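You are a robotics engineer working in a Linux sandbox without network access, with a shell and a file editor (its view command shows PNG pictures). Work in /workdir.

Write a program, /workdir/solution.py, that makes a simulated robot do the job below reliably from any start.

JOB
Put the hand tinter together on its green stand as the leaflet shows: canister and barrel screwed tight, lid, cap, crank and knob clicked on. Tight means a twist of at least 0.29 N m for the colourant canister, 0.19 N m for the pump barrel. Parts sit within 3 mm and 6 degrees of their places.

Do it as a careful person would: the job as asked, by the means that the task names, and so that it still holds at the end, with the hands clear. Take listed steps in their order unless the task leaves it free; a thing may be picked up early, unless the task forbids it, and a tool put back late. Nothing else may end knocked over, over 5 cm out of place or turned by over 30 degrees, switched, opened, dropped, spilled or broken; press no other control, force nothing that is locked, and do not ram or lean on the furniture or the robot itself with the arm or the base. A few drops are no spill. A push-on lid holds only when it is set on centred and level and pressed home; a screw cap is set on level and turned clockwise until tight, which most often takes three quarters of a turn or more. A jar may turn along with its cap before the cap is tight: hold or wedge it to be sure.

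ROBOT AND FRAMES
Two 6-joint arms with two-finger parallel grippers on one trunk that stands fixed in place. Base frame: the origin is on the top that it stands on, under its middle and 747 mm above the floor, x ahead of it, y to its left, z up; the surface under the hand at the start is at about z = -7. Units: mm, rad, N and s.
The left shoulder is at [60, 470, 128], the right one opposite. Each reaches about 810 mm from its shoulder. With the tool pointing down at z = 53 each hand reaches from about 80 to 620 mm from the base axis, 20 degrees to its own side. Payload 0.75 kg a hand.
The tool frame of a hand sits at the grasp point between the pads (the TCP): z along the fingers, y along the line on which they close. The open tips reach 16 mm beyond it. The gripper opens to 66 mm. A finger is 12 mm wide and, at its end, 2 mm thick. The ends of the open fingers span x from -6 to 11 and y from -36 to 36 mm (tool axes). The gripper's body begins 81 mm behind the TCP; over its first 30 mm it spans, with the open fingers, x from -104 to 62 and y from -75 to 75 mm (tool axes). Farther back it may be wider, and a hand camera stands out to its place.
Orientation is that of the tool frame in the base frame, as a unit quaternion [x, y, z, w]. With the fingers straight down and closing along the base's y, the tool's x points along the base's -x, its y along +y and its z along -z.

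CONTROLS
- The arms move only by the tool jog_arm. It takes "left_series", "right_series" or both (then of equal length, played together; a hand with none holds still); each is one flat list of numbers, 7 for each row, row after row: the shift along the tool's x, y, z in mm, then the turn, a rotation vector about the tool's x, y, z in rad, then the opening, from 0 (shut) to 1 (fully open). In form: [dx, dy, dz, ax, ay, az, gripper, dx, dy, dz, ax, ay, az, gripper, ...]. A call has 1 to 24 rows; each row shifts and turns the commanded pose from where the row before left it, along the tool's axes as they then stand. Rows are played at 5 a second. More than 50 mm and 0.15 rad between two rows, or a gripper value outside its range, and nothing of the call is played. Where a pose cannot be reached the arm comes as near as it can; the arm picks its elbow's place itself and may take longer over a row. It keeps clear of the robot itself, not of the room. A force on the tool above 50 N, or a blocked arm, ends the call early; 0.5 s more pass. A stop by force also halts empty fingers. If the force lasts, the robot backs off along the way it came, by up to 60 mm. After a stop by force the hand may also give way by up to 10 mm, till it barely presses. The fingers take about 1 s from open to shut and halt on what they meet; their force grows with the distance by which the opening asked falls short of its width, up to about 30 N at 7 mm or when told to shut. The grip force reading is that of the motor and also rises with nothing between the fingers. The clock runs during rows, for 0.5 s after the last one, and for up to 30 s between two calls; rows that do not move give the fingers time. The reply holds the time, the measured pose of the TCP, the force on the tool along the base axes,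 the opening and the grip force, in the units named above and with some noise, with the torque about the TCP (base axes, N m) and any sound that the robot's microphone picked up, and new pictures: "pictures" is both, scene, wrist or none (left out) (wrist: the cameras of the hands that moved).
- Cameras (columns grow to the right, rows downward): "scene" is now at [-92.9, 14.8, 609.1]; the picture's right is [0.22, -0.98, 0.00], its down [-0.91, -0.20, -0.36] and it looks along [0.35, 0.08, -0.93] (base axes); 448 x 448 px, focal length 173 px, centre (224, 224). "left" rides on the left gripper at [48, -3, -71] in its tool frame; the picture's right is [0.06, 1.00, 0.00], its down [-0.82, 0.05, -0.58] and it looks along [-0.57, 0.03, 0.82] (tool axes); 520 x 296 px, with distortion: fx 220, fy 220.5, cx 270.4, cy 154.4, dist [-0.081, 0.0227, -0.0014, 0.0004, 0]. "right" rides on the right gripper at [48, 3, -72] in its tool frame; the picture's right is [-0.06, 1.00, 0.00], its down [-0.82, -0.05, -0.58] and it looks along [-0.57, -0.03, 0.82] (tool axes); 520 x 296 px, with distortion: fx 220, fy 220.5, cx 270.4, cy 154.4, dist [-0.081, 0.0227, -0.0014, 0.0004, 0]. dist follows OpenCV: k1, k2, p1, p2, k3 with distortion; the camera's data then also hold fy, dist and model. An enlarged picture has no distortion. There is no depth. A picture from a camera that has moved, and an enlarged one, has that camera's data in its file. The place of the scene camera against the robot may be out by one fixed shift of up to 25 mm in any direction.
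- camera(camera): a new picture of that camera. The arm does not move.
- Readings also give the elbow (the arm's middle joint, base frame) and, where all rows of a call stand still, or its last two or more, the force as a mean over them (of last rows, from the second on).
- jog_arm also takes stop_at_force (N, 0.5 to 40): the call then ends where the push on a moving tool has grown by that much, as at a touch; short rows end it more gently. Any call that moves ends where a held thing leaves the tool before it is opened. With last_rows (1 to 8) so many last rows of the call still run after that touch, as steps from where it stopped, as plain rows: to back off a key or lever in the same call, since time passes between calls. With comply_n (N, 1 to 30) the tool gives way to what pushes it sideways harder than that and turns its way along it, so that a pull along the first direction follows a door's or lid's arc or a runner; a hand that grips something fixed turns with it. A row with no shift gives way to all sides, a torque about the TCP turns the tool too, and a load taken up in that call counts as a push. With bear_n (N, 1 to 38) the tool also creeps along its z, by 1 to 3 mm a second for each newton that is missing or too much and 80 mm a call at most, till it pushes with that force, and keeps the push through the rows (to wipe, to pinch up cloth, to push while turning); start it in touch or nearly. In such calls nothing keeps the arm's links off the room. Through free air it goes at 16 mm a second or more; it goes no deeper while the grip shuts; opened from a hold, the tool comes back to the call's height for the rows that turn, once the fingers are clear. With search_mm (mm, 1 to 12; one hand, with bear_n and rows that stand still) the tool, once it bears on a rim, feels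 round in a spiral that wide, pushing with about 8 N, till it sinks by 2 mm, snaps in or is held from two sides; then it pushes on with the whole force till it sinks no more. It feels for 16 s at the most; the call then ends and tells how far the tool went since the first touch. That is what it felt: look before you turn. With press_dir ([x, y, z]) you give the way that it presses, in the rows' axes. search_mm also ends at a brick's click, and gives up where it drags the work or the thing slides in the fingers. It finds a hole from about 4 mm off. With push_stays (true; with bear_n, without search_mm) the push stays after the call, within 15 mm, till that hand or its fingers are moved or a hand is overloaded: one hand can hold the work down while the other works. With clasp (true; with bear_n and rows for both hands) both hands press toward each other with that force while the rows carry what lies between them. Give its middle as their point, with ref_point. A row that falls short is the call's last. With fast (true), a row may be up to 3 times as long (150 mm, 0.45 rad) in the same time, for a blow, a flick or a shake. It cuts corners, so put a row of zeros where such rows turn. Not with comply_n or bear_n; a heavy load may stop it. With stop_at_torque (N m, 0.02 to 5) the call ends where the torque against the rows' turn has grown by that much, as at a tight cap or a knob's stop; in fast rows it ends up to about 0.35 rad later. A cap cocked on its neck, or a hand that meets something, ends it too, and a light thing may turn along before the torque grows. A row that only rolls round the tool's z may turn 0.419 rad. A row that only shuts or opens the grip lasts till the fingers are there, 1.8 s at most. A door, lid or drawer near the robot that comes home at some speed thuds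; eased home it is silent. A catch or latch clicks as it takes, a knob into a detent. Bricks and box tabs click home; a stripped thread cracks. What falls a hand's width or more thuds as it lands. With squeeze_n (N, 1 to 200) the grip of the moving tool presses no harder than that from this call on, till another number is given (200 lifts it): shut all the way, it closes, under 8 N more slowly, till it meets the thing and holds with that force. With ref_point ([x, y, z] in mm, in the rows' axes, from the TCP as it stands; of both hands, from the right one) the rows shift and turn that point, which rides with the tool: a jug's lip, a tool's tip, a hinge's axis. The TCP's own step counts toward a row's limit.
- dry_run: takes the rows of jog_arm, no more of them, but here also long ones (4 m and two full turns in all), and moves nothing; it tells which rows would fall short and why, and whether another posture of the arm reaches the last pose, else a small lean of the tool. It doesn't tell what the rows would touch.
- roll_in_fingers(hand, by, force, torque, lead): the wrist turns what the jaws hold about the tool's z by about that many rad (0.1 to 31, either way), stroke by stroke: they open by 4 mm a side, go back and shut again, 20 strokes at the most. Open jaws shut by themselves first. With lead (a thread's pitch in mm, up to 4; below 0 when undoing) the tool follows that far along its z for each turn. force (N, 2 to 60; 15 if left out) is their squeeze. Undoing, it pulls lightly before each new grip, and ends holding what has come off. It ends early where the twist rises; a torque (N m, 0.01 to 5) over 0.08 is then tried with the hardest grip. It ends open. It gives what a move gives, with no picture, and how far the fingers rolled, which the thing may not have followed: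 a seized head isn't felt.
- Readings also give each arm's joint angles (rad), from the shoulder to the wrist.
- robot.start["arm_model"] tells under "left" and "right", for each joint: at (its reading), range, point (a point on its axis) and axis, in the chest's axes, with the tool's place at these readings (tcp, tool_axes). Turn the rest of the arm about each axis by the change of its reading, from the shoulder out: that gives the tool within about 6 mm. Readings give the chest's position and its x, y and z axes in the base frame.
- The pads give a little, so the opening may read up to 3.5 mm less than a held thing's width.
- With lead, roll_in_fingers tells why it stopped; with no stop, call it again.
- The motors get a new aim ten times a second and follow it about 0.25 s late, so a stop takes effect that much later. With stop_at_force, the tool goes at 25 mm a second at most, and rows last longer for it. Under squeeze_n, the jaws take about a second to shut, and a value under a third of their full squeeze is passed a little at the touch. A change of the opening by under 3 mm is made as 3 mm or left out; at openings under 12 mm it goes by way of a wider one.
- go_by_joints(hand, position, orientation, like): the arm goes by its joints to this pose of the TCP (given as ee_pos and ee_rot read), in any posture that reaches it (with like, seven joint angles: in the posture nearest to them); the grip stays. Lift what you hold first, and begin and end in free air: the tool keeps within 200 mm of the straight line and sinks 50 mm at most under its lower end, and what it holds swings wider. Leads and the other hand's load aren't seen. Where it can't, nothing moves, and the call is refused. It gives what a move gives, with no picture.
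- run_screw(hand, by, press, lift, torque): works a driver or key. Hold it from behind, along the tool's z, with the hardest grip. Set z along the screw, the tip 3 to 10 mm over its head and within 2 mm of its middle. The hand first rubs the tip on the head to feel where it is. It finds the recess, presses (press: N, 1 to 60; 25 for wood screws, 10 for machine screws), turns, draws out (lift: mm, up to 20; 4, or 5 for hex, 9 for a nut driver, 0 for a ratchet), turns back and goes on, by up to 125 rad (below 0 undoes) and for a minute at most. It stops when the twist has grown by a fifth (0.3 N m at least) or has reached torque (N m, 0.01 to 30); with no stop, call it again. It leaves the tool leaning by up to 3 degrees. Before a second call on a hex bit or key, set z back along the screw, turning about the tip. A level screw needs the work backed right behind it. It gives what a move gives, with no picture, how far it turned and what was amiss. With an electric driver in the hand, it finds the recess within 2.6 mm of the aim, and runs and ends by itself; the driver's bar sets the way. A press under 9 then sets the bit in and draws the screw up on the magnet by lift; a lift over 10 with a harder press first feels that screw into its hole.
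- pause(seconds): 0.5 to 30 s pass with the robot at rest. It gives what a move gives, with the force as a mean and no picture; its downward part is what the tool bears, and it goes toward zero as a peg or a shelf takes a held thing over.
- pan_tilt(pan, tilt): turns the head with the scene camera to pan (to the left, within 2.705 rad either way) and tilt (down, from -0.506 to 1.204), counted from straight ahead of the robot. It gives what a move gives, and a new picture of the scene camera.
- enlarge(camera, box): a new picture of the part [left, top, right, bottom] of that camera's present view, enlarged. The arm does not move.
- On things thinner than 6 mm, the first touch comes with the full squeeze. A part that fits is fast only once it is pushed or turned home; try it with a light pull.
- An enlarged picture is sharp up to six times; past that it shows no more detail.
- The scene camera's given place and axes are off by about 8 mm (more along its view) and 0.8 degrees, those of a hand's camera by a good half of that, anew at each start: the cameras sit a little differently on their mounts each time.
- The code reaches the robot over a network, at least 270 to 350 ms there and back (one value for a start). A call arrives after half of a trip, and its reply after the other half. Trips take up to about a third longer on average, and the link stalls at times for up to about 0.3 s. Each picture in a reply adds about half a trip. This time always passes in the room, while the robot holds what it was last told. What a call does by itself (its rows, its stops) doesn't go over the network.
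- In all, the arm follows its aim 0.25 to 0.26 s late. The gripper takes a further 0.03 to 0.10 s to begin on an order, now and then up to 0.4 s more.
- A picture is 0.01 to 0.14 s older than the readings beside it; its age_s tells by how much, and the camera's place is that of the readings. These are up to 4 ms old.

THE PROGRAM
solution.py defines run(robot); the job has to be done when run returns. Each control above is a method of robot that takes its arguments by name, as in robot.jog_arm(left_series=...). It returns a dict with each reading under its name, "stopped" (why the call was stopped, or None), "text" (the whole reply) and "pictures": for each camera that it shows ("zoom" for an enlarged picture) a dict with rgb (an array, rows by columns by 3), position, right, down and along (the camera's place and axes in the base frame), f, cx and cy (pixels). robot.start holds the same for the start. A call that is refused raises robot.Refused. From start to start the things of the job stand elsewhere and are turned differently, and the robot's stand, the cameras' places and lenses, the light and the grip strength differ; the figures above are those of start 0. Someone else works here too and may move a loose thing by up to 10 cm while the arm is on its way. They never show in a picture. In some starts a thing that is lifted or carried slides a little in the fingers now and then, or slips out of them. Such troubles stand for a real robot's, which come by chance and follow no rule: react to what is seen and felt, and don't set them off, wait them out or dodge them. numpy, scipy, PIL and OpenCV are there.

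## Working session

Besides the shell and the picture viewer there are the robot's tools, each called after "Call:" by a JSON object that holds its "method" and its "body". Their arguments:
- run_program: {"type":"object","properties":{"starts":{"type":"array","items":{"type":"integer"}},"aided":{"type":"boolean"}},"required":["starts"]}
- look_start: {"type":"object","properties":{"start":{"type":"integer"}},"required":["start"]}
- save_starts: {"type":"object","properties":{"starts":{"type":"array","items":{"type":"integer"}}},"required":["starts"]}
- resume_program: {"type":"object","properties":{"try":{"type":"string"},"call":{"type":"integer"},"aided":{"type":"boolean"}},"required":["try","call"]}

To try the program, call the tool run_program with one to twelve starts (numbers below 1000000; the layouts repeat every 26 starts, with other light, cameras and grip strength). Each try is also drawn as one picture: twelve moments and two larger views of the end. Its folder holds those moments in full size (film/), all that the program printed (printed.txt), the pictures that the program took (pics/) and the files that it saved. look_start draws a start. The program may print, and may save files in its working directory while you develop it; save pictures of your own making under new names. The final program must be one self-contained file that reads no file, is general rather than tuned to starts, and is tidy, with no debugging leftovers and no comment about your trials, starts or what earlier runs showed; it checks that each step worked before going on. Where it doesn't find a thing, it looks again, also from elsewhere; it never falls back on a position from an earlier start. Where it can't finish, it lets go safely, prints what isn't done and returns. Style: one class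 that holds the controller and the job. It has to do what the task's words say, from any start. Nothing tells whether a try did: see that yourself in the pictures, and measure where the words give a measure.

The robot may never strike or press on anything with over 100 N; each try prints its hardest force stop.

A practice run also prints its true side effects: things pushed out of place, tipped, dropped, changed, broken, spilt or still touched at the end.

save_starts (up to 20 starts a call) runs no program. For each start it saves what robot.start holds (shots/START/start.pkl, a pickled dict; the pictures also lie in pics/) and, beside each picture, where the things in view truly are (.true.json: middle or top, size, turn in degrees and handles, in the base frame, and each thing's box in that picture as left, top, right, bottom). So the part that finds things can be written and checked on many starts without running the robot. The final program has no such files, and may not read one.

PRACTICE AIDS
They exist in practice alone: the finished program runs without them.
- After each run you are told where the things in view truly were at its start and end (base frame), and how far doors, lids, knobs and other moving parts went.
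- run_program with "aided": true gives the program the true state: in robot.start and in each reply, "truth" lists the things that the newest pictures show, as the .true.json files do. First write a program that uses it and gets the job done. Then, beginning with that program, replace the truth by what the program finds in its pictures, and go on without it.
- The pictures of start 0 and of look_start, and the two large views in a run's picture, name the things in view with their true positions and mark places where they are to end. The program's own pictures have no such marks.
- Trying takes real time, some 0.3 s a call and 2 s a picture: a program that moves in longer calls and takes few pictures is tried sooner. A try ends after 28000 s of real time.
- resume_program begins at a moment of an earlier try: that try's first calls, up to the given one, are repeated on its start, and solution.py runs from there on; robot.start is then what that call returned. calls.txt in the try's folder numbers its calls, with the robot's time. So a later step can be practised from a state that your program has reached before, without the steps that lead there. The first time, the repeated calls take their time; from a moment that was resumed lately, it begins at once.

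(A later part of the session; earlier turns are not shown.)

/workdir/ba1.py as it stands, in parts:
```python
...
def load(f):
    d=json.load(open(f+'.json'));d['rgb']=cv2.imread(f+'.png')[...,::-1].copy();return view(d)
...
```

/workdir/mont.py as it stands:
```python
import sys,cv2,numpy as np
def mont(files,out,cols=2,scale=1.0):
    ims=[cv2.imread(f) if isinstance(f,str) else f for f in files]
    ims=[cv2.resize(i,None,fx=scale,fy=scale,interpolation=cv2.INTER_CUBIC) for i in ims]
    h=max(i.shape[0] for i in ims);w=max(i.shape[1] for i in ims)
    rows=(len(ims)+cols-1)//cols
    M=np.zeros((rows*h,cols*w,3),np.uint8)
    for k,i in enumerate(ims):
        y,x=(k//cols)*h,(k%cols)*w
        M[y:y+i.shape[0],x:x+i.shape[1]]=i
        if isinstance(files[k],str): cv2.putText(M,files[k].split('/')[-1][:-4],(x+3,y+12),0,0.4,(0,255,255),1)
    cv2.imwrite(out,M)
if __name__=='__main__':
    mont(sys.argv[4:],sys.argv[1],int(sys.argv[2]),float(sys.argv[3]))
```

```bash
cd /workdir && cat parts/h_*.py
```

```text
    # ------------------------------------------------------------ choosing a grasp

    def ease(self, side, name, pose, rise):
        """How well each grasp of a part at a pose can be come to, and left upward by rise."""
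        grasps = grasps_of(name)
        tools = pose @ grasps.tools
        index = np.flatnonzero((tools[:, 2, 2] < -0.3) & (abs(tools[:, 2, 1]) < 0.55))
        tools = tools[index]
        q = inverse(side, np.array([tools, tools @ shift(0, 0, -20), tools @ shift(0, 0, -NEAR),
                                    shift(0, 0, min(rise / 2, 25)) @ tools, shift(0, 0, rise) @ tools]))
        score, others = np.full(len(index), -np.inf), self.obstacles(name)
        for opening in np.unique(grasps.opening):
            some = np.flatnonzero(self.reaches(side, q).all(0) & (grasps.opening[index] == opening))
            balls = arm_balls(side, q[:, some], hand_balls(opening))
            above, slim = balls[..., 2] - balls[..., 3] - self.table.height, balls[..., 3] < 11
            high = np.where(slim, above - min(self.sunk(name, pose), 0) > 1.2, above > 4).all((0, 2))
            some, balls = some[high], balls[:, high]
            if len(some):
                slim = balls[0, 0, :, 3] < 11
                tips = clearance(balls[:, :, slim], others, 8).min(0)
                rest = clearance(balls[:, :, ~slim], others, 16).min(0)
                score[some] = np.where((tips > 1) & (rest > 1), 1.5 * (tips - 8) + 0.8 * (rest - 16), -np.inf)
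        score -= awkwardness(q).max(0) + 8 * abs(tools[:, 2, 1])
        for bad in self.bad_grasps:
            score -= [5 * (norm(bad[:3, 3] - t[:3, 3]) < 25 and angle_between(bad, t) < 25 * DEG) for t in tools]
        good = score > -np.inf
        return Record(side=side, pose=pose, rise=rise, index=index[good], score=score[good], q=q[0, good])

    def sunk(self, name, pose):
        """The height of a part's lowest point over the table; below zero by the error of measurement."""
        return apply(pose, corners_of(SHAPES[name]))[:, 2].min() - self.table.height

    def carry(self, name, here, there):
        """The best way to take a part from one pose to another in one grip."""
        grasps = grasps_of(name)
        if not len(here.index) or not len(there.index):
            return Record(score=-np.inf)
        start = here.score - grasps.cost[here.index] - 1.5 * np.sqrt(abs(here.q - self.joints(here.side)).max(1))
        total = start[:, None] + there.score - 0.5 * abs(here.q[:, None] - there.q).max(2)
        total[grasps.key[here.index, None] != grasps.key[there.index]] = -np.inf
        i, j = np.unravel_index(total.argmax(), total.shape)
        first, second = here.index[i], there.index[j]
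        return Record(score=total[i, j], name=name, side=here.side, rise=here.rise, goal=there.pose, direct=False,
                      tool=here.pose @ grasps.tools[first], grasp=grasps.tools[second],
                      width=grasps.width[first], opening=grasps.opening[first])

    def plan(self, step):
        """How to move a part next: to its place, or to a spot where it can be gripped better."""
        name, pose = step.name, self.loose[step.name].pose
        entry = self.on_stand(step.x, step.entry)[:3, 3] - pose[:3, 3]
        rise = max(45, entry[2] + 12) if norm(entry[:2]) < 30 else 45
        home = self.ease('left', name, self.on_stand(step.x, step.rest), step.entry - step.rest + HOVER)
        here = [self.ease('left', name, pose, rise)]
        best = self.carry(name, here[0], home)
        best.direct = True
        if best.score < -20:
            here = [h for h in (*here, self.ease('right', name, pose, rise)) if len(h.index)]
            for spot, rest in product(self.free_spots(name) if here else [], set_downs(name)):
                between_ = self.ease('left', name, shift(*spot) @ rest, 45)
                onward = self.carry(name, between_, home).score
                for h in here:
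                    option = self.carry(name, h, between_ if h.side == 'left' else
                                        self.ease('right', name, between_.pose, 45))
                    option.score += max(onward, -40) / 2 - 6 - 3 * (rest[2, 2] < 0.9)
                    best = max(best, option, key=lambda o: o.score)
        if best.score == -np.inf:
            del self.loose[name]
            raise Mishap('no hand can get at it')
        return best

    def free_spots(self, name):
        """A few open places on the table, between the part and the stand."""
        points = np.array([(x, y, self.table.height) for x in range(120, 480, 30) for y in range(-150, 480, 30)])
        room = np.minimum(clearance(np.c_[points + 10 * Z, np.zeros(len(points))][:, None], self.obstacles(name), 110),
                          [inset(self.table, p) - 30 for p in points])
        merit = room - 0.08 * norm(points - self.last_seen[name], axis=1)
        merit[room < norm(np.ptp(corners_of(SHAPES[name]), axis=0)) / 2 + 5] = -np.inf
        chosen = []
        while len(chosen) < 5 and merit.max() > -np.inf:
            chosen.append(points[merit.argmax()])
            merit[norm(points - chosen[-1], axis=1) < 100] = -np.inf
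        return chosen

    # ------------------------------------------------------------ handling

    def reach_for(self, step):
        """Bring a hand before a part, looking at it on the way, and return the plan that still holds."""
        if step.name not in self.loose:
            self.search(step.name)
        looked = None
        for count in range(7):
            plan = self.plan(step)
            side, before = plan.side, plan.tool @ shift(0, 0, -NEAR)
            left = untwist(inv(self.tool(side)) @ before)
            if looked == side and norm(left[:3]) < 12 + 2 * count and norm(left[3:]) < 0.3:
                return plan
            self.call_on(side)
            if self.hands[side].opening != plan.opening:
                self.grip(side, plan.opening)
            far = plan.tool @ shift(0, 0, -FAR)
            first = looked != side and self.room(side, inverse(side, far[None]))[0] > 10
            self.travel(side, far if first else before)
            size = norm(np.ptp(corners_of(SHAPES[step.name]), axis=0))
            self.look_over(side, step.name, 110 if looked != side else 25 + size / 2)
            looked = side
            if step.name not in self.loose:
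                raise Mishap('it is not where it was seen')
        raise Mishap('its place stays unsure')

    def take(self, plan):
        side, hand = plan.side, self.hands[plan.side]
        if hand.opening != plan.opening:
            self.grip(side, plan.opening)
        self.bad_grasps.append(plan.tool)
        self.glide(side, plan.tool @ shift(0, 0, 5 - NEAR), 6, learn=True)
        touched = self.arrive(side, plan.tool @ shift(0, 0, -18), plan.tool[:3, 2], stop_at_force=2 * TOUCH)
        for back in (10, 4, 0):
            touched = touched or self.glide(side, plan.tool @ shift(0, 0, -back), 3, learn=True, stop_at_force=TOUCH)
        if touched:
            if norm(self.tool(side)[:3, 3] - plan.tool[:3, 3]) > 5:
                raise Mishap('the fingers met something')
            self.glide(side, shift(0, 0, 1) @ self.tool(side))
        self.grip(side, 0, squeeze_n=SOFT_SQUEEZE if plan.name == 'seal' else FULL_SQUEEZE)
        del self.loose[plan.name]
        if not -5 < self.reading[side + '_width'] - plan.width < 2:
            raise Mishap('the grip missed')
        pose = inv(self.tool(side)) @ plan.tool
        pose[1, 3] = 0
        hand.load = Record(name=plan.name, solids=SHAPES[plan.name], width=plan.width, opening=plan.opening,
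                           pose=pose @ inv(plan.grasp))
        lifted = shift(0, 0, plan.rise) @ self.tool(side)
        if self.glide(side, lifted, 5, stop_at_force=25):
            raise Mishap('it is caught')
        self.bad_grasps.pop()

    def check_load(self, side, view):
        """Measure how the part lies between the fingers."""
        load, tool = self.hands[side].load, self.tool(side)
        kind, local = KINDS[load.name], Record(**vars(view))
        local.pose, local.hidden_by = inv(tool) @ view.pose, [body(view.shot.fingers, np.eye(4))]
        others = [body(b.solids, inv(tool) @ b.pose) for b in self.mounted.values()]

        def fit_from(slide, swing, spread):
            pose = nudged(load.pose, np.array([PAD_X, 0, 11]), np.r_[-slide * tool[2, :3] * (1, 0, 1), swing * DEG * Y])
            fit = refine([local], body(load.solids, pose), others, [spread, 1, spread, 0.03, spread / 25, 0.04], 3)
            fit.rating = fit.support / kind.usual
            return fit

        fit = fit_from(0, 0, 2)
        if fit.rating < 0.8:
            fit = best_of([fit] + [fit_from(*start, 4) for start in product((0, 3, 7, 12, 18), (0, -12, 12, -26, 26))])
        if fit.rating < 0.5:
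            raise Mishap('it does not show well between the fingers')
        load.pose = fit.pose
        return fit

    def lower(self, side, pose):
        """Lower the load to a pose until it touches. Returns how far above it the load has stayed."""
        load = self.hands[side].load
        height = np.inf
        for _ in range(4):
            before = height
            goal = pose @ inv(load.pose)
            for above in (*np.arange(self.tool(side)[2, 3] - goal[2, 3] - 12, 4, -18), -3):
                stopped = self.glide(side, shift(0, 0, above) @ goal, 2 if above < 0 else 3, stop_at_force=TOUCH)
                if stopped:
                    break
            height = (self.tool(side) @ load.pose)[2, 3] - pose[2, 3]
            if not stopped or height < SHORT or before - height < 1.5:
                break
        return height

    def let_go(self, side):
        hand = self.hands[side]
        load, hand.load = hand.load, None
        pose = self.tool(side) @ load.pose
        self.last_seen[load.name] = pose[:3, 3]
        if self.reading[side + '_wrist_force'][2] > TOUCH:
            self.glide(side, shift(0, 0, 0.7) @ self.tool(side))
        self.grip(side, load.opening)
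        self.withdraw(side)
        return pose

    def set_down(self, side, pose):
        """Put the load on the table."""
        load = self.hands[side].load
        self.travel(side, shift(0, 0, 35) @ pose @ inv(load.pose))
        self.check_load(side, self.look(side, apply(self.tool(side) @ load.pose, middle_of(load.solids)), 60))
        self.glide(side, shift(0, 0, 14) @ pose @ inv(load.pose), 6, learn=True)
        self.lower(side, shift(0, 0, -2) @ pose)
        pose = self.let_go(side)
        self.note(load.name, Record(solids=load.solids, pose=pose, level=self.table.height,
                                    place=apply(pose, middle_of(load.solids))))

    def fetch(self, step):
        """Get a part into the left hand, held so that it can go to its place."""
        for _ in range(5):
            plan = self.reach_for(step)
            self.take(plan)
            if plan.direct:
                return
            self.set_down(plan.side, plan.goal)
        raise Mishap('no good grip was found')

    # ------------------------------------------------------------ assembling

    def check_base(self, step, view, others):
        """Measure where what a part goes on lies, as this posture of the arm sees it."""
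        stand = stand_pose(self.errors)
        solids = [s for name in step.on for s in moved(self.mounted[name].solids, inv(stand) @ self.mounted[name].pose)]
        others = others + [b for name, b in self.mounted.items() if name not in step.on]
        fit = refine([view], body(solids, stand), others, [2, 2, 1.5, 0.002, 0.002, 0.002], 3)
        self.bias = (fit.pose @ shift(step.x, 0, step.rest) - stand @ shift(step.x, 0, step.rest))[:3, 3]
        if fit.support < 0.4:
            self.bias = np.zeros(3)
        return fit

    def insert(self, step):
        """Set the part in the left hand on its place, and let go."""
        load = self.hands['left'].load
        self.clicked = False
        for _ in range(3):
            self.travel('left', self.on_stand(step.x, step.entry + HOVER) @ inv(load.pose))
            view = self.look_at_column(step, step.entry + HOVER)
            self.check_load('left', view)
            self.check_base(step, view, [body(load.solids, self.tool('left') @ load.pose)])
            start, end = (self.on_stand(step.x, height) for height in (step.entry + 4, step.rest))
            self.check_way(start @ inv(load.pose), end @ inv(load.pose))
            self.arrive('left', start @ inv(load.pose), -Z)
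            short = self.lower('left', end)
            if short > SHORT and not self.clicked:
                self.jog('left', np.zeros((2, 6)), bear_n=6, search_mm=4, press_dir=(-self.tool('left')[2, :3]).tolist())
                self.hands['left'].command = joints_in(self.reading, 'left')
                end[:2, 3] = (self.tool('left') @ load.pose)[:2, 3]
                short = self.lower('left', end)
            if short < SHORT or self.clicked:
                self.let_go('left')
                return
            self.glide('left', shift(0, 0, step.entry + HOVER - step.rest - short) @ self.tool('left'), 5)
        raise Mishap('it does not go in')

    def check_way(self, start, end):
        """Make sure that the hand, as it holds the part now, can go from one pose to another."""
        q = inverse('left', between(start, end, 15))
        balls = hand_balls(self.hands['left'].load.opening)
        if not self.reaches('left', q).all() or clearance(arm_balls('left', q, balls), self.obstacles()).min() < -2:
            raise Mishap('it has moved too far between the fingers')

    def look_at_column(self, step, foot):
        low, high = min(foot, step.entry) - 30, foot + corners_of(SHAPES[step.name])[:, 2].max()
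        low = min(low, step.rest) if step.entry - step.rest < 50 else low
        return self.look_at('left', apply(self.on_stand(step.x, 0), turned('', (36, low), (36, high)).corners))

    def inspect(self, step, height):
        """Whether a part is seen to stand on its place, with its foot at a height."""
        kind, view = KINDS[step.name], self.look_at_column(step, height)
        self.check_base(step, view, [body(kind.solids, self.on_stand(step.x, height))])
        place, others = self.on_stand(step.x, height), list(self.mounted.values())

        def fit_from(above, spread):
            fit = refine([view], body(kind.solids, shift(0, 0, above) @ place), others,
                         [spread, spread, 4, spread / 30, spread / 30, 0.001 if kind.is_round else 0.15], 4)
            return rated(view, kind, fit, others)

        fit = best_of(fit_from(above, 1.5) for above in np.arange(0, step.entry - height + 4, 6)[:5])
        error = untwist(inv(place) @ fit.pose)
        fit.error = error
        if fit.rating > 0.55 and norm(error[:2]) < 3 and error[2] < 3.5 and abs(error[5]) < 4 * DEG:
            return fit
        if fit.rating > 0.55:
            fit.level = fit.pose[2, 3]
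            self.note(step.name, fit)
        return None

    def upright_poses(self, tool, opening, heights):
        """A tool pose rolled all round its z axis, and the room that each has at some heights."""
        q = np.tile(inverse('left', tool), (59, 1))
        q[:, 5] = np.linspace(-2.9, 2.9, 59) + self.offsets('left')[5]
        tools = forward('left', q)
        return tools, np.min([self.room('left', inverse('left', shift(0, 0, h) @ tools), opening) for h in heights], 0)

    def screw(self, step):
        """Turn a part clockwise, stroke by stroke, until the twist shows that it is tight."""
        turned_by = 0.0
        for width, height, squeeze in SCREW_GRIPS[step.name]:
            opening = min(WIDEST, width + 12)

            def upright():
                sunk = min(turned_by * LEAD, step.rest - step.home)
                return self.on_stand(step.x, step.rest - sunk + height + TIP) @ pointing(0)

            tools, room = self.upright_poses(upright(), opening, (-6 if turned_by == 0 else 0, 0, 25))
            runs = [list(run) for free, run in groupby(range(len(room)), lambda i: room[i] > 2) if free]
            run = max(runs, key=len, default=[])
            if len(run) < 3:
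                continue
            stroke, facing = 0.1 * (len(run) - 1), tools[run[0], :3, :3]
            self.grip('left', opening)
            top = corners_of(SHAPES[step.name])[:, 2].max()
            self.travel('left', shift(0, 0, top - height + 25) @ frame(facing, upright()[:3, 3]))
            limit = max(turned_by, TURNS) + 2
            while turned_by < limit:
                if self.arrive('left', frame(facing, upright()[:3, 3]), -Z, stop_at_force=2 * TOUCH):
                    raise Mishap('the fingers met something')
                self.grip('left', 0, squeeze_n=squeeze)
                if not -5 < self.reading['left_width'] - width < 2:
                    raise Mishap('it is not between the fingers')
                start = self.joints('left')[5]
                tight = self.roll(min(stroke, limit - turned_by + 0.2), 0.2 if turned_by + stroke < TURNS - 1.5 else 0.1,
                                  LEAD if turned_by < TURNS else 0, stop_at_torque=1.25 * step.torque)
                gone = self.joints('left')[5] - start
                turned_by += max(gone, 0.1)
                self.grip('left', opening)
                if tight and turned_by > TURNS - 2:
                    self.glide('left', shift(0, 0, top - height + 35) @ self.tool('left'))
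                    return
                self.roll(-gone, 0.35, 0)
            self.glide('left', shift(0, 0, top - height + 25) @ self.tool('left'))
        raise Mishap('it does not get tight')

    def roll(self, angle, step, lead, **options):
        """Turn the left hand about its own axis, going along it by lead for each rad."""
        hand, count = self.hands['left'], int(abs(angle) / step) + 1
        row = np.array([0, 0, lead, 0, 0, 1]) * angle / count
        hand.command = inverse('left', forward('left', hand.command) @ twist(row * (count, count, count, 0, 0, 0)))
        hand.command[5] += angle
        hand.way[5] = np.sign(angle)
        return self.jog('left', np.tile(row, (count, 1)), **options)

    def press(self, step):
        """Press a part home with the fingertips, until it clicks."""
        top = self.on_stand(step.x, step.rest + corners_of(SHAPES[step.name][:1 if step.name == 'crank' else 2])[:, 2].max())
        tools = top @ pointing(np.arange(0, 360, 10) * DEG) @ shift(-PAD_X, 0, -TIP)
        q = inverse('left', np.array([tools, shift(0, 0, 30) @ tools]))
        room = clearance(arm_balls('left', np.nan_to_num(q[0]), hand_balls(step.tips)[hand_balls(0)[:, 3] > 2]),
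                         self.obstacles() + [body(SHAPES[step.name], self.on_stand(step.x, step.rest))], 12)
        merit = np.where(self.reaches('left', q).all(0) & (room > 0),
                         room - awkwardness(q[0]) - abs(q[0] - self.joints('left')).max(1), -np.inf)
        if merit.max() == -np.inf:
            raise Mishap('there is no room to press it')
        tool = tools[merit.argmax()]
        self.grip('left', step.tips)
        self.mounted[step.name] = body(SHAPES[step.name], self.on_stand(step.x, step.rest))
        try:
            self.travel('left', shift(0, 0, 30) @ tool)
        finally:
            del self.mounted[step.name]
        self.arrive('left', shift(0, 0, 6) @ tool, -Z, stop_at_force=2 * TOUCH)
        self.glide('left', shift(0, 0, -3) @ tool, 2, stop_at_force=TOUCH)
        for force in (15, 25, 33, 38):
            if not self.clicked:
                self.jog('left', np.zeros((6, 6)), bear_n=force)
        self.hands['left'].command = joints_in(self.reading, 'left')
        self.withdraw('left')
        if not self.clicked:
            raise Mishap('it does not click')

    def face(self, step):
        """Bring the open left hand over a part's place."""
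        self.call_on('left')
        self.grip('left', WIDEST)
        top = step.entry + corners_of(SHAPES[step.name])[:, 2].max()
        target = self.on_stand(step.x, step.rest + corners_of(SHAPES[step.name])[:, 2].max())[:3, 3]
        self.furniture.append(body([turned('', (30, DECK), (30, min(top, 240)))], self.on_stand(step.x, 0)))
        try:
            options = self.vantages('left', target, (150, 190), 12)
            if not len(options):
                raise Mishap('its place cannot be looked at')
            cost = awkwardness(options) + abs(options - self.joints('left')).max(1) + 8 * forward('left', options)[:, 2, 2]
            self.travel('left', forward('left', options[cost.argmin()]))
        finally:
            self.furniture.pop()

    def recover(self):
        """After a mishap: put down what is still held, and draw the hands clear."""
        for side, hand in self.hands.items():
            if hand.load:
                self.put_away(side)
            elif norm(self.tool(side)[:3, 3] - PARKED[side][:3, 3]) > 60:
                if hand.opening == 0:
                    self.grip(side, min(WIDEST, self.reading[side + '_width'] + 12))
                self.withdraw(side)

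    def put_away(self, side):
        """Lay the load on a free spot of the table, as it is held, feeling for the table."""
        load, tool = self.hands[side].load, self.tool(side)
        try:
            self.withdraw(side)
            self.last_seen[load.name] = tool[:3, 3]
            below = apply(frame(tool[:3, :3]) @ load.pose, corners_of(load.solids))[:, 2].min()
            goals = np.array([shift(*spot + (30 - below) * Z) @ turn(Z, angle) @ frame(tool[:3, :3])
                              for spot in self.free_spots(load.name) for angle in (0, 0.7, -0.7, 1.5, -1.5)])
            room = self.room(side, inverse(side, goals.reshape(-1, 4, 4)))
            if len(room) and room.max() > 5:
                self.travel(side, goals[room.argmax()])
                self.glide(side, shift(0, 0, -45) @ self.tool(side), 3, stop_at_force=TOUCH)
        finally:
            if self.hands[side].load:
                self.let_go(side)

    def fit_part(self, step, again):
        """One attempt at a step of the leaflet."""
        placed_ = False
        if again and step.name not in self.loose:
            self.face(step)
            placed_ = self.inspect(step, step.rest) or step.torque and self.inspect(step, step.home)
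        if not placed_:
            self.fetch(step)
            self.insert(step)
            if not self.inspect(step, step.rest) and not self.clicked:
                raise Mishap('it does not sit on its place')
        self.loose.pop(step.name, None)
        if step.torque:
            self.screw(step)
            if not self.inspect(step, step.home):
                raise Mishap('it is not screwed down')
        if step.tips and not self.clicked:
            self.press(step)
        self.mounted[step.name] = body(SHAPES[step.name], stand_pose(self.errors) @ shift(step.x, 0, step.home))

    def try_step(self, step):
        for attempt in range(ATTEMPTS):
            try:
                if attempt:
                    self.recover()
                self.fit_part(step, attempt > 0)
                return
            except (Mishap, self.robot.Refused) as trouble:
                print(f'{step.name}: {trouble}')
        raise Mishap(f'the {step.name} could not be fitted')

    def run(self):
        try:
            self.get_ready()
            for step in STEPS:
                self.try_step(step)
        except (Mishap, self.robot.Refused) as trouble:
            print(f'Giving up: {trouble}. Not done: {", ".join(self.to_do())}.')
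        for finish in (self.recover, lambda: self.park('left'), lambda: self.park('right')):
            try:
                finish()
            except (Mishap, self.robot.Refused) as trouble:
                print(f'While clearing the hands: {trouble}')


def run(robot):
    Assembler(robot).run()
```

```bash
cd /workdir && cat tracer.py vis.py && head -80 runs/035_start1/printed.txt | cut -c1-260; ls runs/035_start1
```

```text
import sys,pickle,time,os,traceback,glob
sys.path.insert(0,'/workdir')
import sol
from sol import *
from vis import draw,NAMES
np.set_printoptions(precision=1,suppress=True,linewidth=220)
class Log:
    def __init__(s,robot):
        s.r=robot;s.log=[('start',{},s.pack(robot.start))];s.Refused=robot.Refused;s.start=robot.start;s.truth={}
    def pack(s,r): return {**r,'pictures':{k:{**p,'rgb':cv2.imencode('.png',p['rgb'],[cv2.IMWRITE_PNG_COMPRESSION,1])[1]} for k,p in r.get('pictures',{}).items()}}
    def __getattr__(s,n):
        def f(**k):
            try: r=getattr(s.r,n)(**k)
            except s.Refused as e: s.log.append((n,k,{'refused':str(e)}));raise
            s.log.append((n,k,s.pack(r)))
            for t in r.get('truth',[]): s.truth[t['name']]=t
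            heard=[l for l in r['text'].split('\n') if l.startswith('heard') or 'short' in l or 'first touch' in l]
            if r['stopped'] or heard:
                h='right' if 'right_series' in k else 'left'
                print('      #%d'%(len(s.log)-1),(r['stopped'] or '').split('): ')[-1].split(';')[0][:60],*[x[:150] for x in heard],'F',r.get(h+'_wrist_force'),'Tz',r.get(h+'_wrist_torque',[0])[-1],'w',r.get(h+'_width'),{a:b for a,b in k.items() if a in('bear_n',)} or '')
            return r
        return f
class End(BaseException): pass
class Replay:
    class Refused(Exception): pass
    def __init__(s,run,upto=10**9):
        s.L=pickle.load(open(glob.glob(f'/workdir/runs/{run}/log.pkl')[0],'rb'));s.i=0;s.start=s.un(s.L[0][2]);s.upto=upto
    def un(s,r): return {**r,'pictures':{k:{**p,'rgb':cv2.imdecode(p['rgb'],1)} for k,p in r.get('pictures',{}).items()}}
    def __getattr__(s,n):
        def f(**k):
            s.i+=1
            if s.i>=min(len(s.L),s.upto) or s.L[s.i][0]!=n: raise End((s.i,n))
            if 'refused' in s.L[s.i][2]: raise s.Refused(s.L[s.i][2]['refused'])
            return s.un(s.L[s.i][2])
        return f
def six(T): e=untwist(T);return '%s %s'%(e[:3],e[3:]/DEG)
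def slim(o):
    if isinstance(o,Record) and hasattr(o,'matches'): return Record(**{k:v for k,v in vars(o).items() if k!='matches'})
    if isinstance(o,dict): return {k:slim(v) for k,v in o.items()}
    if isinstance(o,list) and o and hasattr(o[0],'pose'): return [slim(v) for v in o]
    return o
KNOWN={**{id(v):k for k,v in SHAPES.items()},id(STAND):'STAND',id(RACK):'RACK',id(LEAFLET):'LEAFLET',id(POLE):'POLE',id(ARM_FOOT):'ARM_FOOT'}
class Pk(pickle.Pickler):
    def persistent_id(s,o): return KNOWN.get(id(o))
class Un(pickle.Unpickler):
    def persistent_load(s,k): return SHAPES.get(k) or getattr(sol,k)
import io
def dumps(o): b=io.BytesIO();Pk(b).dump(o);return b.getvalue()
def loads(b): return Un(io.BytesIO(b)).load()
class T(Assembler):
    out='.'
    def __init__(s,r): super().__init__(r);s.states=[]
    def n(s): return len(s.robot.log)-1
    def keep(s,what,*a): s.states.append((s.n(),what,a,dumps({k:slim(v) for k,v in vars(s).items() if k not in('robot','states','reading')})))
    def say(s,*a): print('%4d t%.0f'%(s.n(),s.reading['time']),*a,flush=True)
    def pic(s,tag,view,things):
        im=draw(view,things,1,others=False);cv2.putText(im,'%d %s'%(s.n(),tag),(3,14),0,.5,(0,0,255));cv2.imwrite('%s/v%04d_%s.jpg'%(s.out,s.n(),tag),im)
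    def calibrate(s,side,*a):
        super().calibrate(side,*a);e=s.errors[SLOTS[side]];s.say('cal',side,len(a[1]),e[:6]/DEG,e[6:9],'stand',s.errors[30:33],round(s.errors[33]/DEG,1))
    def survey(s,view,names):
        if not names: return
        s.keep('survey',list(names));super().survey(view,names);s.say('survey',view.shot.camera,{n:round(float(getattr(s.loose[n],'rating',s.loose[n].support)),2) if n in s.loose else None for n in names})
        s.pic('survey',view,list(s.loose.values())+s.rack)
    def look_over(s,side,name,r):
        s.keep('look_over',side,name,r);old=s.loose[name].place;super().look_over(side,name,r);f=s.loose.get(name)
        s.say('  look',name,*(['r%.2f'%getattr(f,'rating',f.support),'moved',f.place-old,'tilt %.0f'%np.degrees(np.arccos(min(1,f.pose[2,2]))),'sunk %.1f'%s.sunk(name,f.pose)] if f else ['LOST']));s.pic('look',s.v,list(s.loose.values()))
    def look_at(s,*a): T.v=super().look_at(*a);return T.v
    def plan(s,step):
        s.keep('plan',step.name);t=time.time();p=super().plan(step)
        if not p.direct or p.score<-15 or time.time()-t>2: s.say('  plan',p.side,'direct' if p.direct else 'via %s z%.1f'%(p.goal[:2,3],p.goal[2,2]),'%.1f %.1fs'%(p.score,time.time()-t))
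        return p
    def take(s,p):
        try: super().take(p)
        finally: s.say('  take',p.side,'score %.1f slant %.0f site %.0f'%(p.score,np.degrees(np.arccos(-p.grasp[2,2].clip(-1,1))),apply(p.grasp,[3.5,0,12])[2]),'w',s.reading[p.side+'_width'],p.tool[:3,3])
    def check_load(s,side,view):
        s.keep('check_load',side);l=s.hands[side].load;old=l.pose;f=None
        try: f=super().check_load(side,view)
        finally:
            c=apply(inv(old),[3.5,0,11]);s.say('  load',f and 'r%.2f sh%.2f'%(f.rating,f.shown),apply(l.pose,c)-[3.5,0,11],untwist(l.pose@inv(old))[3:]/DEG);s.pic('load',view,[body(l.solids,s.tool(side)@l.pose)])
    def check_base(s,step,view,others):
        f=super().check_base(step,view,others);s.say('  base s%.2f sh%.2f'%(f.support,f.shown),s.bias)
    def lower(s,side,pose):
        h=super().lower(side,pose);s.say('  lower %.1f'%h,(s.tool(side)@s.hands[side].load.pose-pose)[:2,3],'F',s.reading[side+'_wrist_force']);return h
    def inspect(s,step,h):
        s.keep('inspect',step.name,h);F=[];b=sol.best_of
        def spy(x): F.append(b(x));return F[-1]
        sol.best_of=spy
        try: r=super().inspect(step,h)
        finally: sol.best_of=b
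        f=F[-1];t=s.robot.truth.get(NAMES[step.name])
        s.say('  inspect',bool(r),'r%.2f s%.2f sh%.2f'%(f.rating,f.support,f.shown),six(inv(s.on_stand(step.x,h))@f.pose),t and(t['centre'],t['yaw'],t['tilt'],t['foot_top_z']) or '');s.pic('inspect',s.v,[f]);return r
    def fit_part(s,step,again): s.say('STEP',step.name,'again' if again else '','%.0fs'%(time.time()-T.t0));s.keep('step',step.name);return super().fit_part(step,again)
    def search(s,name): s.say('search',name);s.keep('search',name);return super().search(name)
    def route(s,side,end):
        t=time.time()
        try: return super().route(side,end)
        except Mishap: s.keep('route',side,end);raise
        finally:
            if time.time()-t>1.5: s.say('  slow route %.1f'%(time.time()-t))
    def screw(s,step):
        s.keep('screw',step.name);T.rolls=[]
        try: super().screw(step)
        finally: s.say('  screw sum %.1f'%sum(r[0] for r in T.rolls),' '.join('%.1f/%.2f'%r for r in T.rolls))
    def roll(s,a,*b,**k):
        q=s.joints('left')[5];r=super().roll(a,*b,**k)
        if a>0: T.rolls.append((s.joints('left')[5]-q,s.reading['left_wrist_torque'][2]))
        return r
def state(run,n,what=None):
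    S=pickle.load(open(glob.glob(f'/workdir/runs/{run}/states.pkl')[0],'rb'));x=[x for x in S if x[0]==n and what in(None,x[1])][0];return loads(x[3]),x[2]
def go(robot,resume=None):
    L=Log(robot);T.t0=time.time()
    if resume:
        a=T.__new__(T);st,args=state(*resume,'step');vars(a).update(st,robot=L,reading=robot.start,states=[])
        if 'left_ee_pos' not in robot.start: a.reading=L.pause(seconds=.5)
        T.get_ready=lambda s:None;sol.STEPS[:]=[x for x in STEPS if x.name not in a.mounted]
    else: a=T(L)
    try: a.run();a.say('END',a.to_do(),'%.0fs'%(time.time()-T.t0),'cpu %.0f'%time.process_time())
    finally: pickle.dump(L.log,open('log.pkl','wb'));pickle.dump(a.states,open('states.pkl','wb'))
def at(run,n,what):
    """assembler as it stood at call n, replaying the log from there"""
    R=Replay(run);L=Log(R);L.log=R.L[:n+1];R.i=n;a=T.__new__(T);st,args=state(run,n,what);T.t0=time.time();T.out='/tmp/o';os.makedirs(T.out,exist_ok=True)
    vars(a).update(st,robot=L,reading=[r for _,_,r in L.log if 'left_ee_pos' in r][-1],states=[]);return a,args
def lastview(a,n=None):
    _,k,r=a.robot.r.L[n or a.n()];return a.view_of(a.shot_of(k['camera'],a.robot.r.un(r)['pictures']['zoom']))
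import sys; sys.path.insert(0,'/workdir')
import pickle,glob,time
from sol import *
import dev
from mont import mont
np.set_printoptions(precision=2,suppress=True,linewidth=200)
def draw(v,things,k=2,others=True):
    im=cv2.resize(v.rgb[...,::-1],None,fx=k,fy=k,interpolation=cv2.INTER_CUBIC)
    for t in things:
        o=outline(v,t,[u for u in things if u is not t] if others else [],step=5 if k>1.2 else 7)
        for p in project(v,apply(t.pose,o.points)): cv2.circle(im,(int((p[0]+.5)*k*16-8),int((p[1]+.5)*k*16-8)),13,(255,255,0),-1,cv2.LINE_AA,4)
    return im
def zooms(run):
    L=pickle.load(open(glob.glob(f'/workdir/runs/{run}*/log.pkl')[0] if '_' not in run else f'/workdir/runs/{run}/log.pkl','rb'));out=[];last=L[0][2];tr={}
    for i,(n,k,r) in enumerate(L):
        if 'left_ee_pos' in r: last=r
        for t in r.get('truth',[]): tr[t['name']]=t
        if n=='enlarge' and 'pictures' in r: out.append(Record(i=i,cam=k['camera'],pic=r['pictures']['zoom'],rd=last,truth=dict(tr)))
    return out
NAMES={'seal':'canister seal','canister':'colourant canister','paddle':'stirring paddle','lid':'canister lid','crank':'stirring crank','valve':'pump valve','barrel':'pump barrel','plunger':'pump plunger','cap':'barrel cap','collar':'dose collar','knob':'plunger knob'}
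  32 t79 cal left 13 [-0.1 -0.2  0.3 -0.5  0.2 -1.4] [ 0.5 -2.3 -1.2] stand [180.4 126.5  -5.7] -92.2
  32 t79 survey scene {'seal': 1.03, 'canister': 1.02, 'paddle': 0.77, 'lid': 1.1, 'crank': 1.02, 'valve': 0.96, 'barrel': 1.16, 'plunger': 0.74, 'cap': 1.08, 'collar': 1.07, 'knob': 1.04}
  32 t79 STEP seal  68s
  32 t79   plan left direct -16.5 0.3s
  35 t92   look seal r1.05 moved [ 0.3 -0.  -1.9] tilt 0 sunk -0.0
  35 t92   plan left direct -16.2 0.2s
  45 t108   take left score -16.2 slant 30 site 8 w 31.2 [207.7 -15.5  14.1]
  48 t113   load r0.65 sh0.67 [-3.3  0.6  3.1] [  1.8 -19.1  -1. ]
  48 t113   base s0.73 sh0.15 [-0.4 -0.6  0.2]
      #54 the force on the tool changed by as much as was asked F [0.0, 0.1, -0.8] Tz -0.01 w 35.7 
      #55 the force on the tool changed by as much as was asked F [-0.5, 0.5, 0.7] Tz -0.03 w 36.5 
  55 t125   lower 6.3 [-1. -3.] F [-0.5, 0.5, 0.7]
      #56  the left tool went since the first touch: [0.0, 2.7, -2.7] F [2.0, 0.1, 8.1] Tz -0.01 w 36.5 {'bear_n': 6}
      #57 the force on the tool changed by as much as was asked F [0.0, -0.4, 2.7] Tz -0.05 w 36.5 
      #58 the force on the tool changed by as much as was asked F [-1.3, 0.7, 1.3] Tz -0.03 w 36.5 
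  58 t147   lower 3.5 [-0.2  0.1] F [-1.3, 0.7, 1.3]
  61 t151   load r0.93 sh0.55 [ 5.9 -0.6 -9.8] [ -1.1 -27.3   0.2]
  61 t151   base s0.89 sh0.29 [-0.1 -0.3  0.3]
seal: it has moved too far between the fingers
      #64 the force on the tool changed by as much as was asked F [-1.6, 1.1, 2.0] Tz 0.0 w 36.5 
  66 t165 STEP seal again 160s
  69 t170   base s0.86 sh0.33 [-0.  -0.4  0.3]
  69 t170   inspect False r0.03 s0.10 sh1.00 [ 0.2 -0.3 -0.7] [ 0.2 -0.6  0. ] ([374.0, 88.0, -1.0], -104.0, 0, [-5.0, 3.0])
  69 t170 search seal
  77 t177 survey scene {'seal': 1.05, 'canister': 1.02, 'paddle': 0.76, 'lid': 1.1, 'crank': 1.04, 'valve': 0.94, 'barrel': 1.14, 'plunger': 0.76, 'cap': 1.07, 'collar': 1.07, 'knob': 1.08}
  81 t196   look seal r1.00 moved [-0.1 -0.1  0.5] tilt 0 sunk 0.6
  83 t198   look seal r1.04 moved [-0.1 -0.2  0.1] tilt 0 sunk 0.7
  96 t222   take left score -7.8 slant 0 site 8 w 32.3 [369.1  83.8  15.1]
  99 t226   load r0.81 sh0.79 [-4.6 -0.2 11.2] [  0.4 -29.2   0.6]
  99 t226   base s0.75 sh0.30 [-0.1 -0.1  0.4]
      #105 the force on the tool changed by as much as was asked F [-0.7, 0.4, -0.5] Tz 0.01 w 36.5 
 105 t237   lower 1.1 [0.7 1.9] F [-0.7, 0.4, -0.5]
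 108 t240   base s0.83 sh0.31 [-0.  -0.1  0.1]
 108 t240   inspect False r0.27 s0.25 sh1.00 [-1.1  1.   3.9] [-0.2 -0.2 -0. ] ([187.0, 170.0, 83.0], -90.0, 36, [65.0, 101.0])
seal: it does not sit on its place
 109 t243 STEP seal again 236s
 112 t247   base s0.76 sh0.32 [-0.3 -0.6 -0.7]
 112 t247   inspect False r0.77 s0.73 sh1.00 [-2.5  1.7 15.4] [-0.8 -1.1 -0. ] ([187.0, 170.0, 83.0], -90.0, 36, [65.0, 101.0])
 115 t251 survey left {'seal': None}
 115 t251   look seal LOST
seal: it is not where it was seen
 116 t254 STEP seal again 245s
 119 t258   base s0.72 sh0.33 [-0.4 -0.3 -0.7]
 119 t258   inspect False r0.78 s0.74 sh1.00 [-2.5  1.7 15.4] [-1.2 -1.2 -0. ] ([187.0, 170.0, 83.0], -90.0, 36, [65.0, 101.0])
 122 t262 survey left {'seal': None}
 122 t262   look seal LOST
seal: it is not where it was seen
 123 t264 STEP seal again 253s
 126 t268   base s0.76 sh0.32 [-0.7 -0.5 -0.9]
 126 t268   inspect False r0.79 s0.75 sh1.00 [-2.5  1.7 15.4] [-1.5 -0.9 -0. ] ([187.0, 170.0, 83.0], -90.0, 36, [65.0, 101.0])
 129 t273 survey left {'seal': None}
 129 t273   look seal LOST
seal: it is not where it was seen
 130 t276 STEP seal again 262s
 133 t279   base s0.75 sh0.32 [-0.4 -0.3 -0.7]
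 133 t279   inspect False r0.79 s0.75 sh1.00 [-2.5  1.7 15.4] [-1.1 -1.1 -0. ] ([187.0, 170.0, 83.0], -90.0, 36, [65.0, 101.0])
 136 t283 survey left {'seal': None}
 136 t283   look seal LOST
seal: it is not where it was seen
 137 t286 STEP seal again 270s
 140 t290   base s0.76 sh0.32 [-0.2 -0.2 -0.5]
 140 t290   inspect False r0.80 s0.76 sh1.00 [-2.5  1.6 15.4] [-1.9 -1.4 -0. ] ([187.0, 170.0, 83.0], -90.0, 36, [65.0, 101.0])
 143 t294 survey left {'seal': None}
 143 t294   look seal LOST
seal: it is not where it was seen
 144 t296 STEP seal again 278s
 147 t300   base s0.75 sh0.32 [-0.4 -0.4 -0.8]
 147 t300   inspect False r0.77 s0.74 sh1.00 [-2.5  1.7 15.4] [-1.2 -1.3 -0. ] ([187.0, 170.0, 83.0], -90.0, 36, [65.0, 101.0])
 150 t304 survey left {'seal': None}
 150 t304   look seal LOST
seal: it is not where it was seen
Giving up: the seal could not be fitted. Not done: seal, canister, paddle, lid, crank, valve, barrel, plunger, cap, collar, knob.
 152 t312 END ['seal', 'canister', 'paddle', 'lid', 'crank', 'valve', 'barrel', 'plunger', 'cap', 'collar', 'knob'] 290s cpu 22
calls.txt
film
film.png
log.pkl
pics
printed.txt
solution.py
states.pkl
v0032_survey.jpg
v0035_look.jpg
v0048_load.jpg
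v0061_load.jpg
v0069_inspect.jpg
v0077_survey.jpg
v0081_look.jpg
v0083_look.jpg
v0099_load.jpg
v0108_inspect.jpg
v0112_inspect.jpg
v0115_look.jpg
v0115_survey.jpg
v0119_inspect.jpg
v0122_look.jpg
v0122_survey.jpg
v0126_inspect.jpg
v0129_look.jpg
v0129_survey.jpg
v0133_inspect.jpg
v0136_look.jpg
v0136_survey.jpg
v0140_inspect.jpg
v0143_look.jpg
v0143_survey.jpg
v0147_inspect.jpg
v0150_look.jpg
v0150_survey.jpg
```

```bash
cd /workdir/runs/035_start1 && python3 ../../mont.py /tmp/m.png 3 0.8 v0035_look.jpg v0048_load.jpg v0061_load.jpg v0083_look.jpg v0099_load.jpg v0108_inspect.jpg && cat calls.txt | sed -n 33,110p | cut -c1-150
```

```text
33 88.9 s jog_arm
34 91.5 s jog_arm
35 91.8 s enlarge
36 93.5 s jog_arm
37 95.0 s jog_arm
38 96.2 s jog_arm
39 97.2 s jog_arm
40 98.2 s jog_arm
41 99.8 s jog_arm
42 101.3 s jog_arm
43 102.8 s jog_arm
44 105.0 s jog_arm
45 108.4 s jog_arm
46 110.2 s jog_arm
47 113.2 s jog_arm
48 113.5 s enlarge
49 115.6 s jog_arm
50 116.8 s jog_arm
51 117.8 s jog_arm
52 118.8 s jog_arm
53 120.7 s jog_arm
54 123.4 s jog_arm
55 125.4 s jog_arm
56 143.0 s jog_arm
57 144.8 s jog_arm
58 146.8 s jog_arm
59 149.5 s jog_arm
60 150.7 s jog_arm
61 151.0 s enlarge
62 153.7 s jog_arm
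63 157.2 s jog_arm
64 161.5 s jog_arm
65 162.8 s jog_arm
66 165.0 s jog_arm
67 166.2 s jog_arm
68 169.5 s jog_arm
69 169.8 s enlarge
70 175.6 s jog_arm
71 176.9 s jog_arm
72 177.2 s enlarge
73 177.7 s enlarge
74 178.2 s enlarge
75 178.6 s enlarge
76 179.1 s enlarge
77 179.6 s enlarge
78 187.5 s jog_arm
79 193.1 s jog_arm
80 195.9 s jog_arm
81 196.2 s enlarge
82 198.3 s jog_arm
83 198.6 s enlarge
84 200.4 s jog_arm
85 202.2 s jog_arm
86 203.4 s jog_arm
87 204.7 s jog_arm
88 205.9 s jog_arm
89 208.4 s jog_arm
90 210.8 s jog_arm
91 212.2 s jog_arm
92 213.6 s jog_arm
93 215.1 s jog_arm
94 216.3 s jog_arm
95 218.5 s jog_arm
96 221.9 s jog_arm
97 224.3 s jog_arm
98 226.5 s jog_arm
99 226.8 s enlarge
100 229.3 s jog_arm
101 230.5 s jog_arm
102 231.5 s jog_arm
103 232.5 s jog_arm
104 234.3 s jog_arm
105 236.9 s jog_arm
106 238.1 s jog_arm
107 240.3 s jog_arm
108 240.6 s enlarge
109 243.1 s jog_arm
110 244.8 s jog_arm
```

View /tmp/m.png

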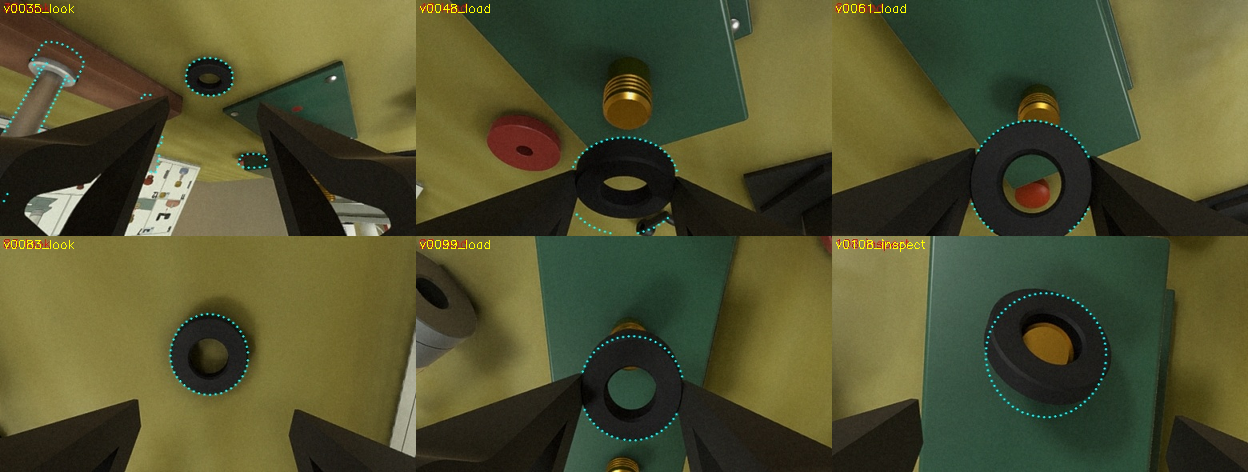

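```bash
cd /workdir && grep -n -i "squeeze" mech.py proto.py | head; cat > rd.py <<'E'
import sys,pickle,glob,numpy as np
run=sys.argv[1];a,b=int(sys.argv[2]),int(sys.argv[3])
L=pickle.load(open(glob.glob(f'/workdir/runs/{run}/log.pkl')[0],'rb'))
for i in range(a,min(b+1,len(L))):
    n,k,r=L[i]
    if 'left_ee_pos' not in r: print(i,n,r.get('refused',''));continue
    h='right' if 'right_series' in k else 'left';s=np.array(k.get(h+'_series',[])).reshape(-1,7)
    print(i,n,h[0],len(s),{x:y for x,y in k.items() if 'series' not in x and x!='press_dir'},'t',r['time'],r[h+'_ee_pos'],'F',r[h+'_wrist_force'],'Tz',r[h+'_wrist_torque'][2],'w',r[h+'_width'],'g',r[h+'_gripper_force'],(r['stopped'] or '').split('): ')[-1][:28])
E
python3 rd.py 035_start1 41 62; python3 rd.py 035_start1 93 107; python3 - <<'E'
import pickle
L=pickle.load(open('/workdir/runs/017_start0/log.pkl','rb'))
for i,(n,k,r) in enumerate(L[:60]):
    if 'left_width' in r and r['left_width']<45: print(i,n,{x:y for x,y in k.items() if 'series' not in x and x not in('position','orientation','like')},r['left_width'],r['left_gripper_force'],r['left_ee_pos'])
E
```

```text
mech.py:19:    s.grip(h,0,squeeze_n=sq);s.show(h,'grip');s.line(h,up(T,30),step=8);return T
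41 jog_arm l 4 {'stop_at_force': 7.0} t 99.8 [205.7, -19.7, 21.7] F [0.9, -9.1, -0.3] Tz 0.01 w 52.1 g 0.1 
42 jog_arm l 2 {'stop_at_force': 7.0} t 101.3 [208.8, -16.6, 18.4] F [0.3, -2.7, -1.5] Tz -0.05 w 52.1 g 0.1 
43 jog_arm l 2 {'stop_at_force': 7.0} t 102.8 [210.3, -16.3, 16.9] F [-1.0, 1.9, 0.8] Tz 0.06 w 52.1 g 0.0 
44 jog_arm l 1 {'squeeze_n': 10} t 105.0 [210.6, -17.0, 16.4] F [-0.3, 2.8, 2.4] Tz 0.0 w 33.1 g 7.2 
45 jog_arm l 10 {'stop_at_force': 25} t 108.4 [210.2, -15.5, 57.9] F [-0.7, 0.0, -2.1] Tz 0.04 w 31.2 g 8.2 
46 jog_arm l 5 {} t 110.2 [209.8, -15.2, 126.6] F [0.1, 1.6, -2.7] Tz 0.03 w 31.2 g 8.6 
47 jog_arm l 11 {} t 113.2 [181.4, 159.8, 132.3] F [0.4, -5.5, -0.8] Tz -0.07 w 31.2 g 8.6 
48 enlarge 
49 jog_arm l 4 {} t 115.6 [184.7, 158.1, 131.2] F [0.8, -4.9, 0.0] Tz 0.04 w 31.2 g 8.5 
50 jog_arm l 2 {} t 116.8 [183.4, 160.6, 121.5] F [0.8, -0.1, 2.1] Tz -0.02 w 31.2 g 7.8 
51 jog_arm l 1 {} t 117.8 [183.5, 160.9, 118.1] F [0.9, -0.5, 1.8] Tz -0.01 w 31.2 g 8.2 
52 jog_arm l 1 {} t 118.8 [182.6, 159.6, 114.3] F [0.5, -0.5, 1.8] Tz -0.02 w 31.2 g 8.6 
53 jog_arm l 5 {'stop_at_force': 7.0} t 120.7 [182.4, 157.6, 105.3] F [-0.7, -2.5, 7.5] Tz -0.03 w 31.5 g 8.9 
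54 jog_arm l 10 {'stop_at_force': 7.0} t 123.4 [181.7, 157.4, 95.8] F [0.0, 0.1, -0.8] Tz -0.01 w 35.7 g 11.9 the force on the tool change
55 jog_arm l 5 {'stop_at_force': 7.0} t 125.4 [181.9, 157.4, 95.7] F [-0.5, 0.5, 0.7] Tz -0.03 w 36.5 g 10.7 the force on the tool change
56 jog_arm l 2 {'bear_n': 6, 'search_mm': 4} t 143.0 [182.1, 160.0, 93.1] F [2.0, 0.1, 8.1] Tz -0.01 w 36.5 g 10.8 
57 jog_arm l 4 {'stop_at_force': 7.0} t 144.8 [182.4, 159.6, 92.8] F [0.0, -0.4, 2.7] Tz -0.05 w 36.5 g 11.0 the force on the tool change
58 jog_arm l 4 {'stop_at_force': 7.0} t 146.8 [182.3, 159.6, 92.9] F [-1.3, 0.7, 1.3] Tz -0.03 w 36.5 g 10.7 the force on the tool change
59 jog_arm l 9 {} t 149.5 [184.3, 156.7, 140.3] F [-0.8, 0.5, -2.5] Tz 0.04 w 36.5 g 10.6 
60 jog_arm l 2 {} t 150.7 [184.4, 157.5, 140.0] F [-2.0, 4.0, -1.1] Tz 0.06 w 36.5 g 11.0 
61 enlarge 
62 jog_arm l 7 {} t 153.7 [183.1, 150.1, 195.3] F [0.5, 0.8, -3.1] Tz 0.04 w 36.5 g 10.8 
93 jog_arm l 3 {'stop_at_force': 7.0} t 215.1 [372.6, 84.2, 18.5] F [1.4, 0.6, 1.1] Tz -0.05 w 50.9 g 0.1 
94 jog_arm l 2 {'stop_at_force': 7.0} t 216.3 [370.9, 83.0, 14.0] F [-3.2, 3.4, 0.8] Tz 0.03 w 50.9 g 0.0 
95 jog_arm l 1 {'squeeze_n': 10} t 218.5 [371.6, 82.3, 13.9] F [-3.1, 4.6, -0.6] Tz -0.03 w 33.4 g 7.8 
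96 jog_arm l 10 {'stop_at_force': 25} t 221.9 [370.6, 83.7, 59.3] F [-0.1, -0.1, -3.0] Tz -0.01 w 32.3 g 8.6 
97 jog_arm l 8 {} t 224.3 [272.4, 107.4, 166.0] F [2.4, -4.3, 0.5] Tz -0.01 w 32.3 g 8.6 
98 jog_arm l 6 {} t 226.5 [186.3, 160.7, 131.8] F [1.7, -4.3, 1.1] Tz -0.03 w 32.3 g 8.2 
99 enlarge 
100 jog_arm l 6 {} t 229.3 [185.1, 154.3, 135.5] F [-1.5, 4.9, -1.0] Tz -0.06 w 32.3 g 8.7 
101 jog_arm l 2 {} t 230.5 [185.2, 153.4, 125.1] F [-0.3, -0.3, 1.6] Tz -0.06 w 32.3 g 8.5 
102 jog_arm l 1 {} t 231.5 [185.4, 153.2, 121.8] F [0.4, -0.1, 1.0] Tz -0.05 w 32.3 g 8.7 
103 jog_arm l 1 {} t 232.5 [184.2, 152.9, 117.5] F [-1.2, -1.2, 0.8] Tz 0.04 w 32.3 g 8.9 
104 jog_arm l 5 {'stop_at_force': 7.0} t 234.3 [185.2, 154.1, 104.9] F [1.1, -1.4, 3.0] Tz -0.01 w 32.3 g 8.9 
105 jog_arm l 8 {'stop_at_force': 7.0} t 236.9 [185.2, 155.3, 93.5] F [-0.7, 0.4, -0.5] Tz 0.01 w 36.5 g 13.0 the force on the tool change
106 jog_arm l 1 {} t 238.1 [185.3, 155.3, 93.5] F [-0.2, -1.0, -0.2] Tz -0.01 w 52.1 g 0.0 
107 jog_arm l 7 {} t 240.3 [185.1, 130.7, 139.4] F [-1.7, 4.7, -0.3] Tz 0.04 w 52.1 g 0.0 
7 jog_arm {'squeeze_n': 10} 35.1 8.3 [104.6, 212.0, 9.2]
8 jog_arm {} 34.8 8.4 [104.4, 213.2, 38.2]
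9 jog_arm {} 34.8 8.2 [102.5, 212.9, 159.0]
10 go_by_joints {'hand': 'left'} 34.8 8.5 [240.8, 252.7, 158.6]
11 jog_arm {} 34.8 8.9 [240.2, 253.4, 126.3]
12 jog_arm {} 34.8 8.0 [241.2, 253.3, 117.1]
13 jog_arm {} 34.8 8.6 [240.8, 254.4, 111.6]
14 jog_arm {} 34.8 8.7 [241.6, 253.8, 106.8]
17 jog_arm {} 34.8 8.8 [241.4, 253.4, 99.1]
18 jog_arm {} 35.4 10.0 [241.4, 253.2, 93.9]
19 jog_arm {} 36.4 9.2 [241.9, 252.9, 87.8]
20 jog_arm {} 36.4 9.2 [242.2, 253.3, 82.2]
21 jog_arm {} 36.4 9.2 [242.1, 253.2, 80.6]
```

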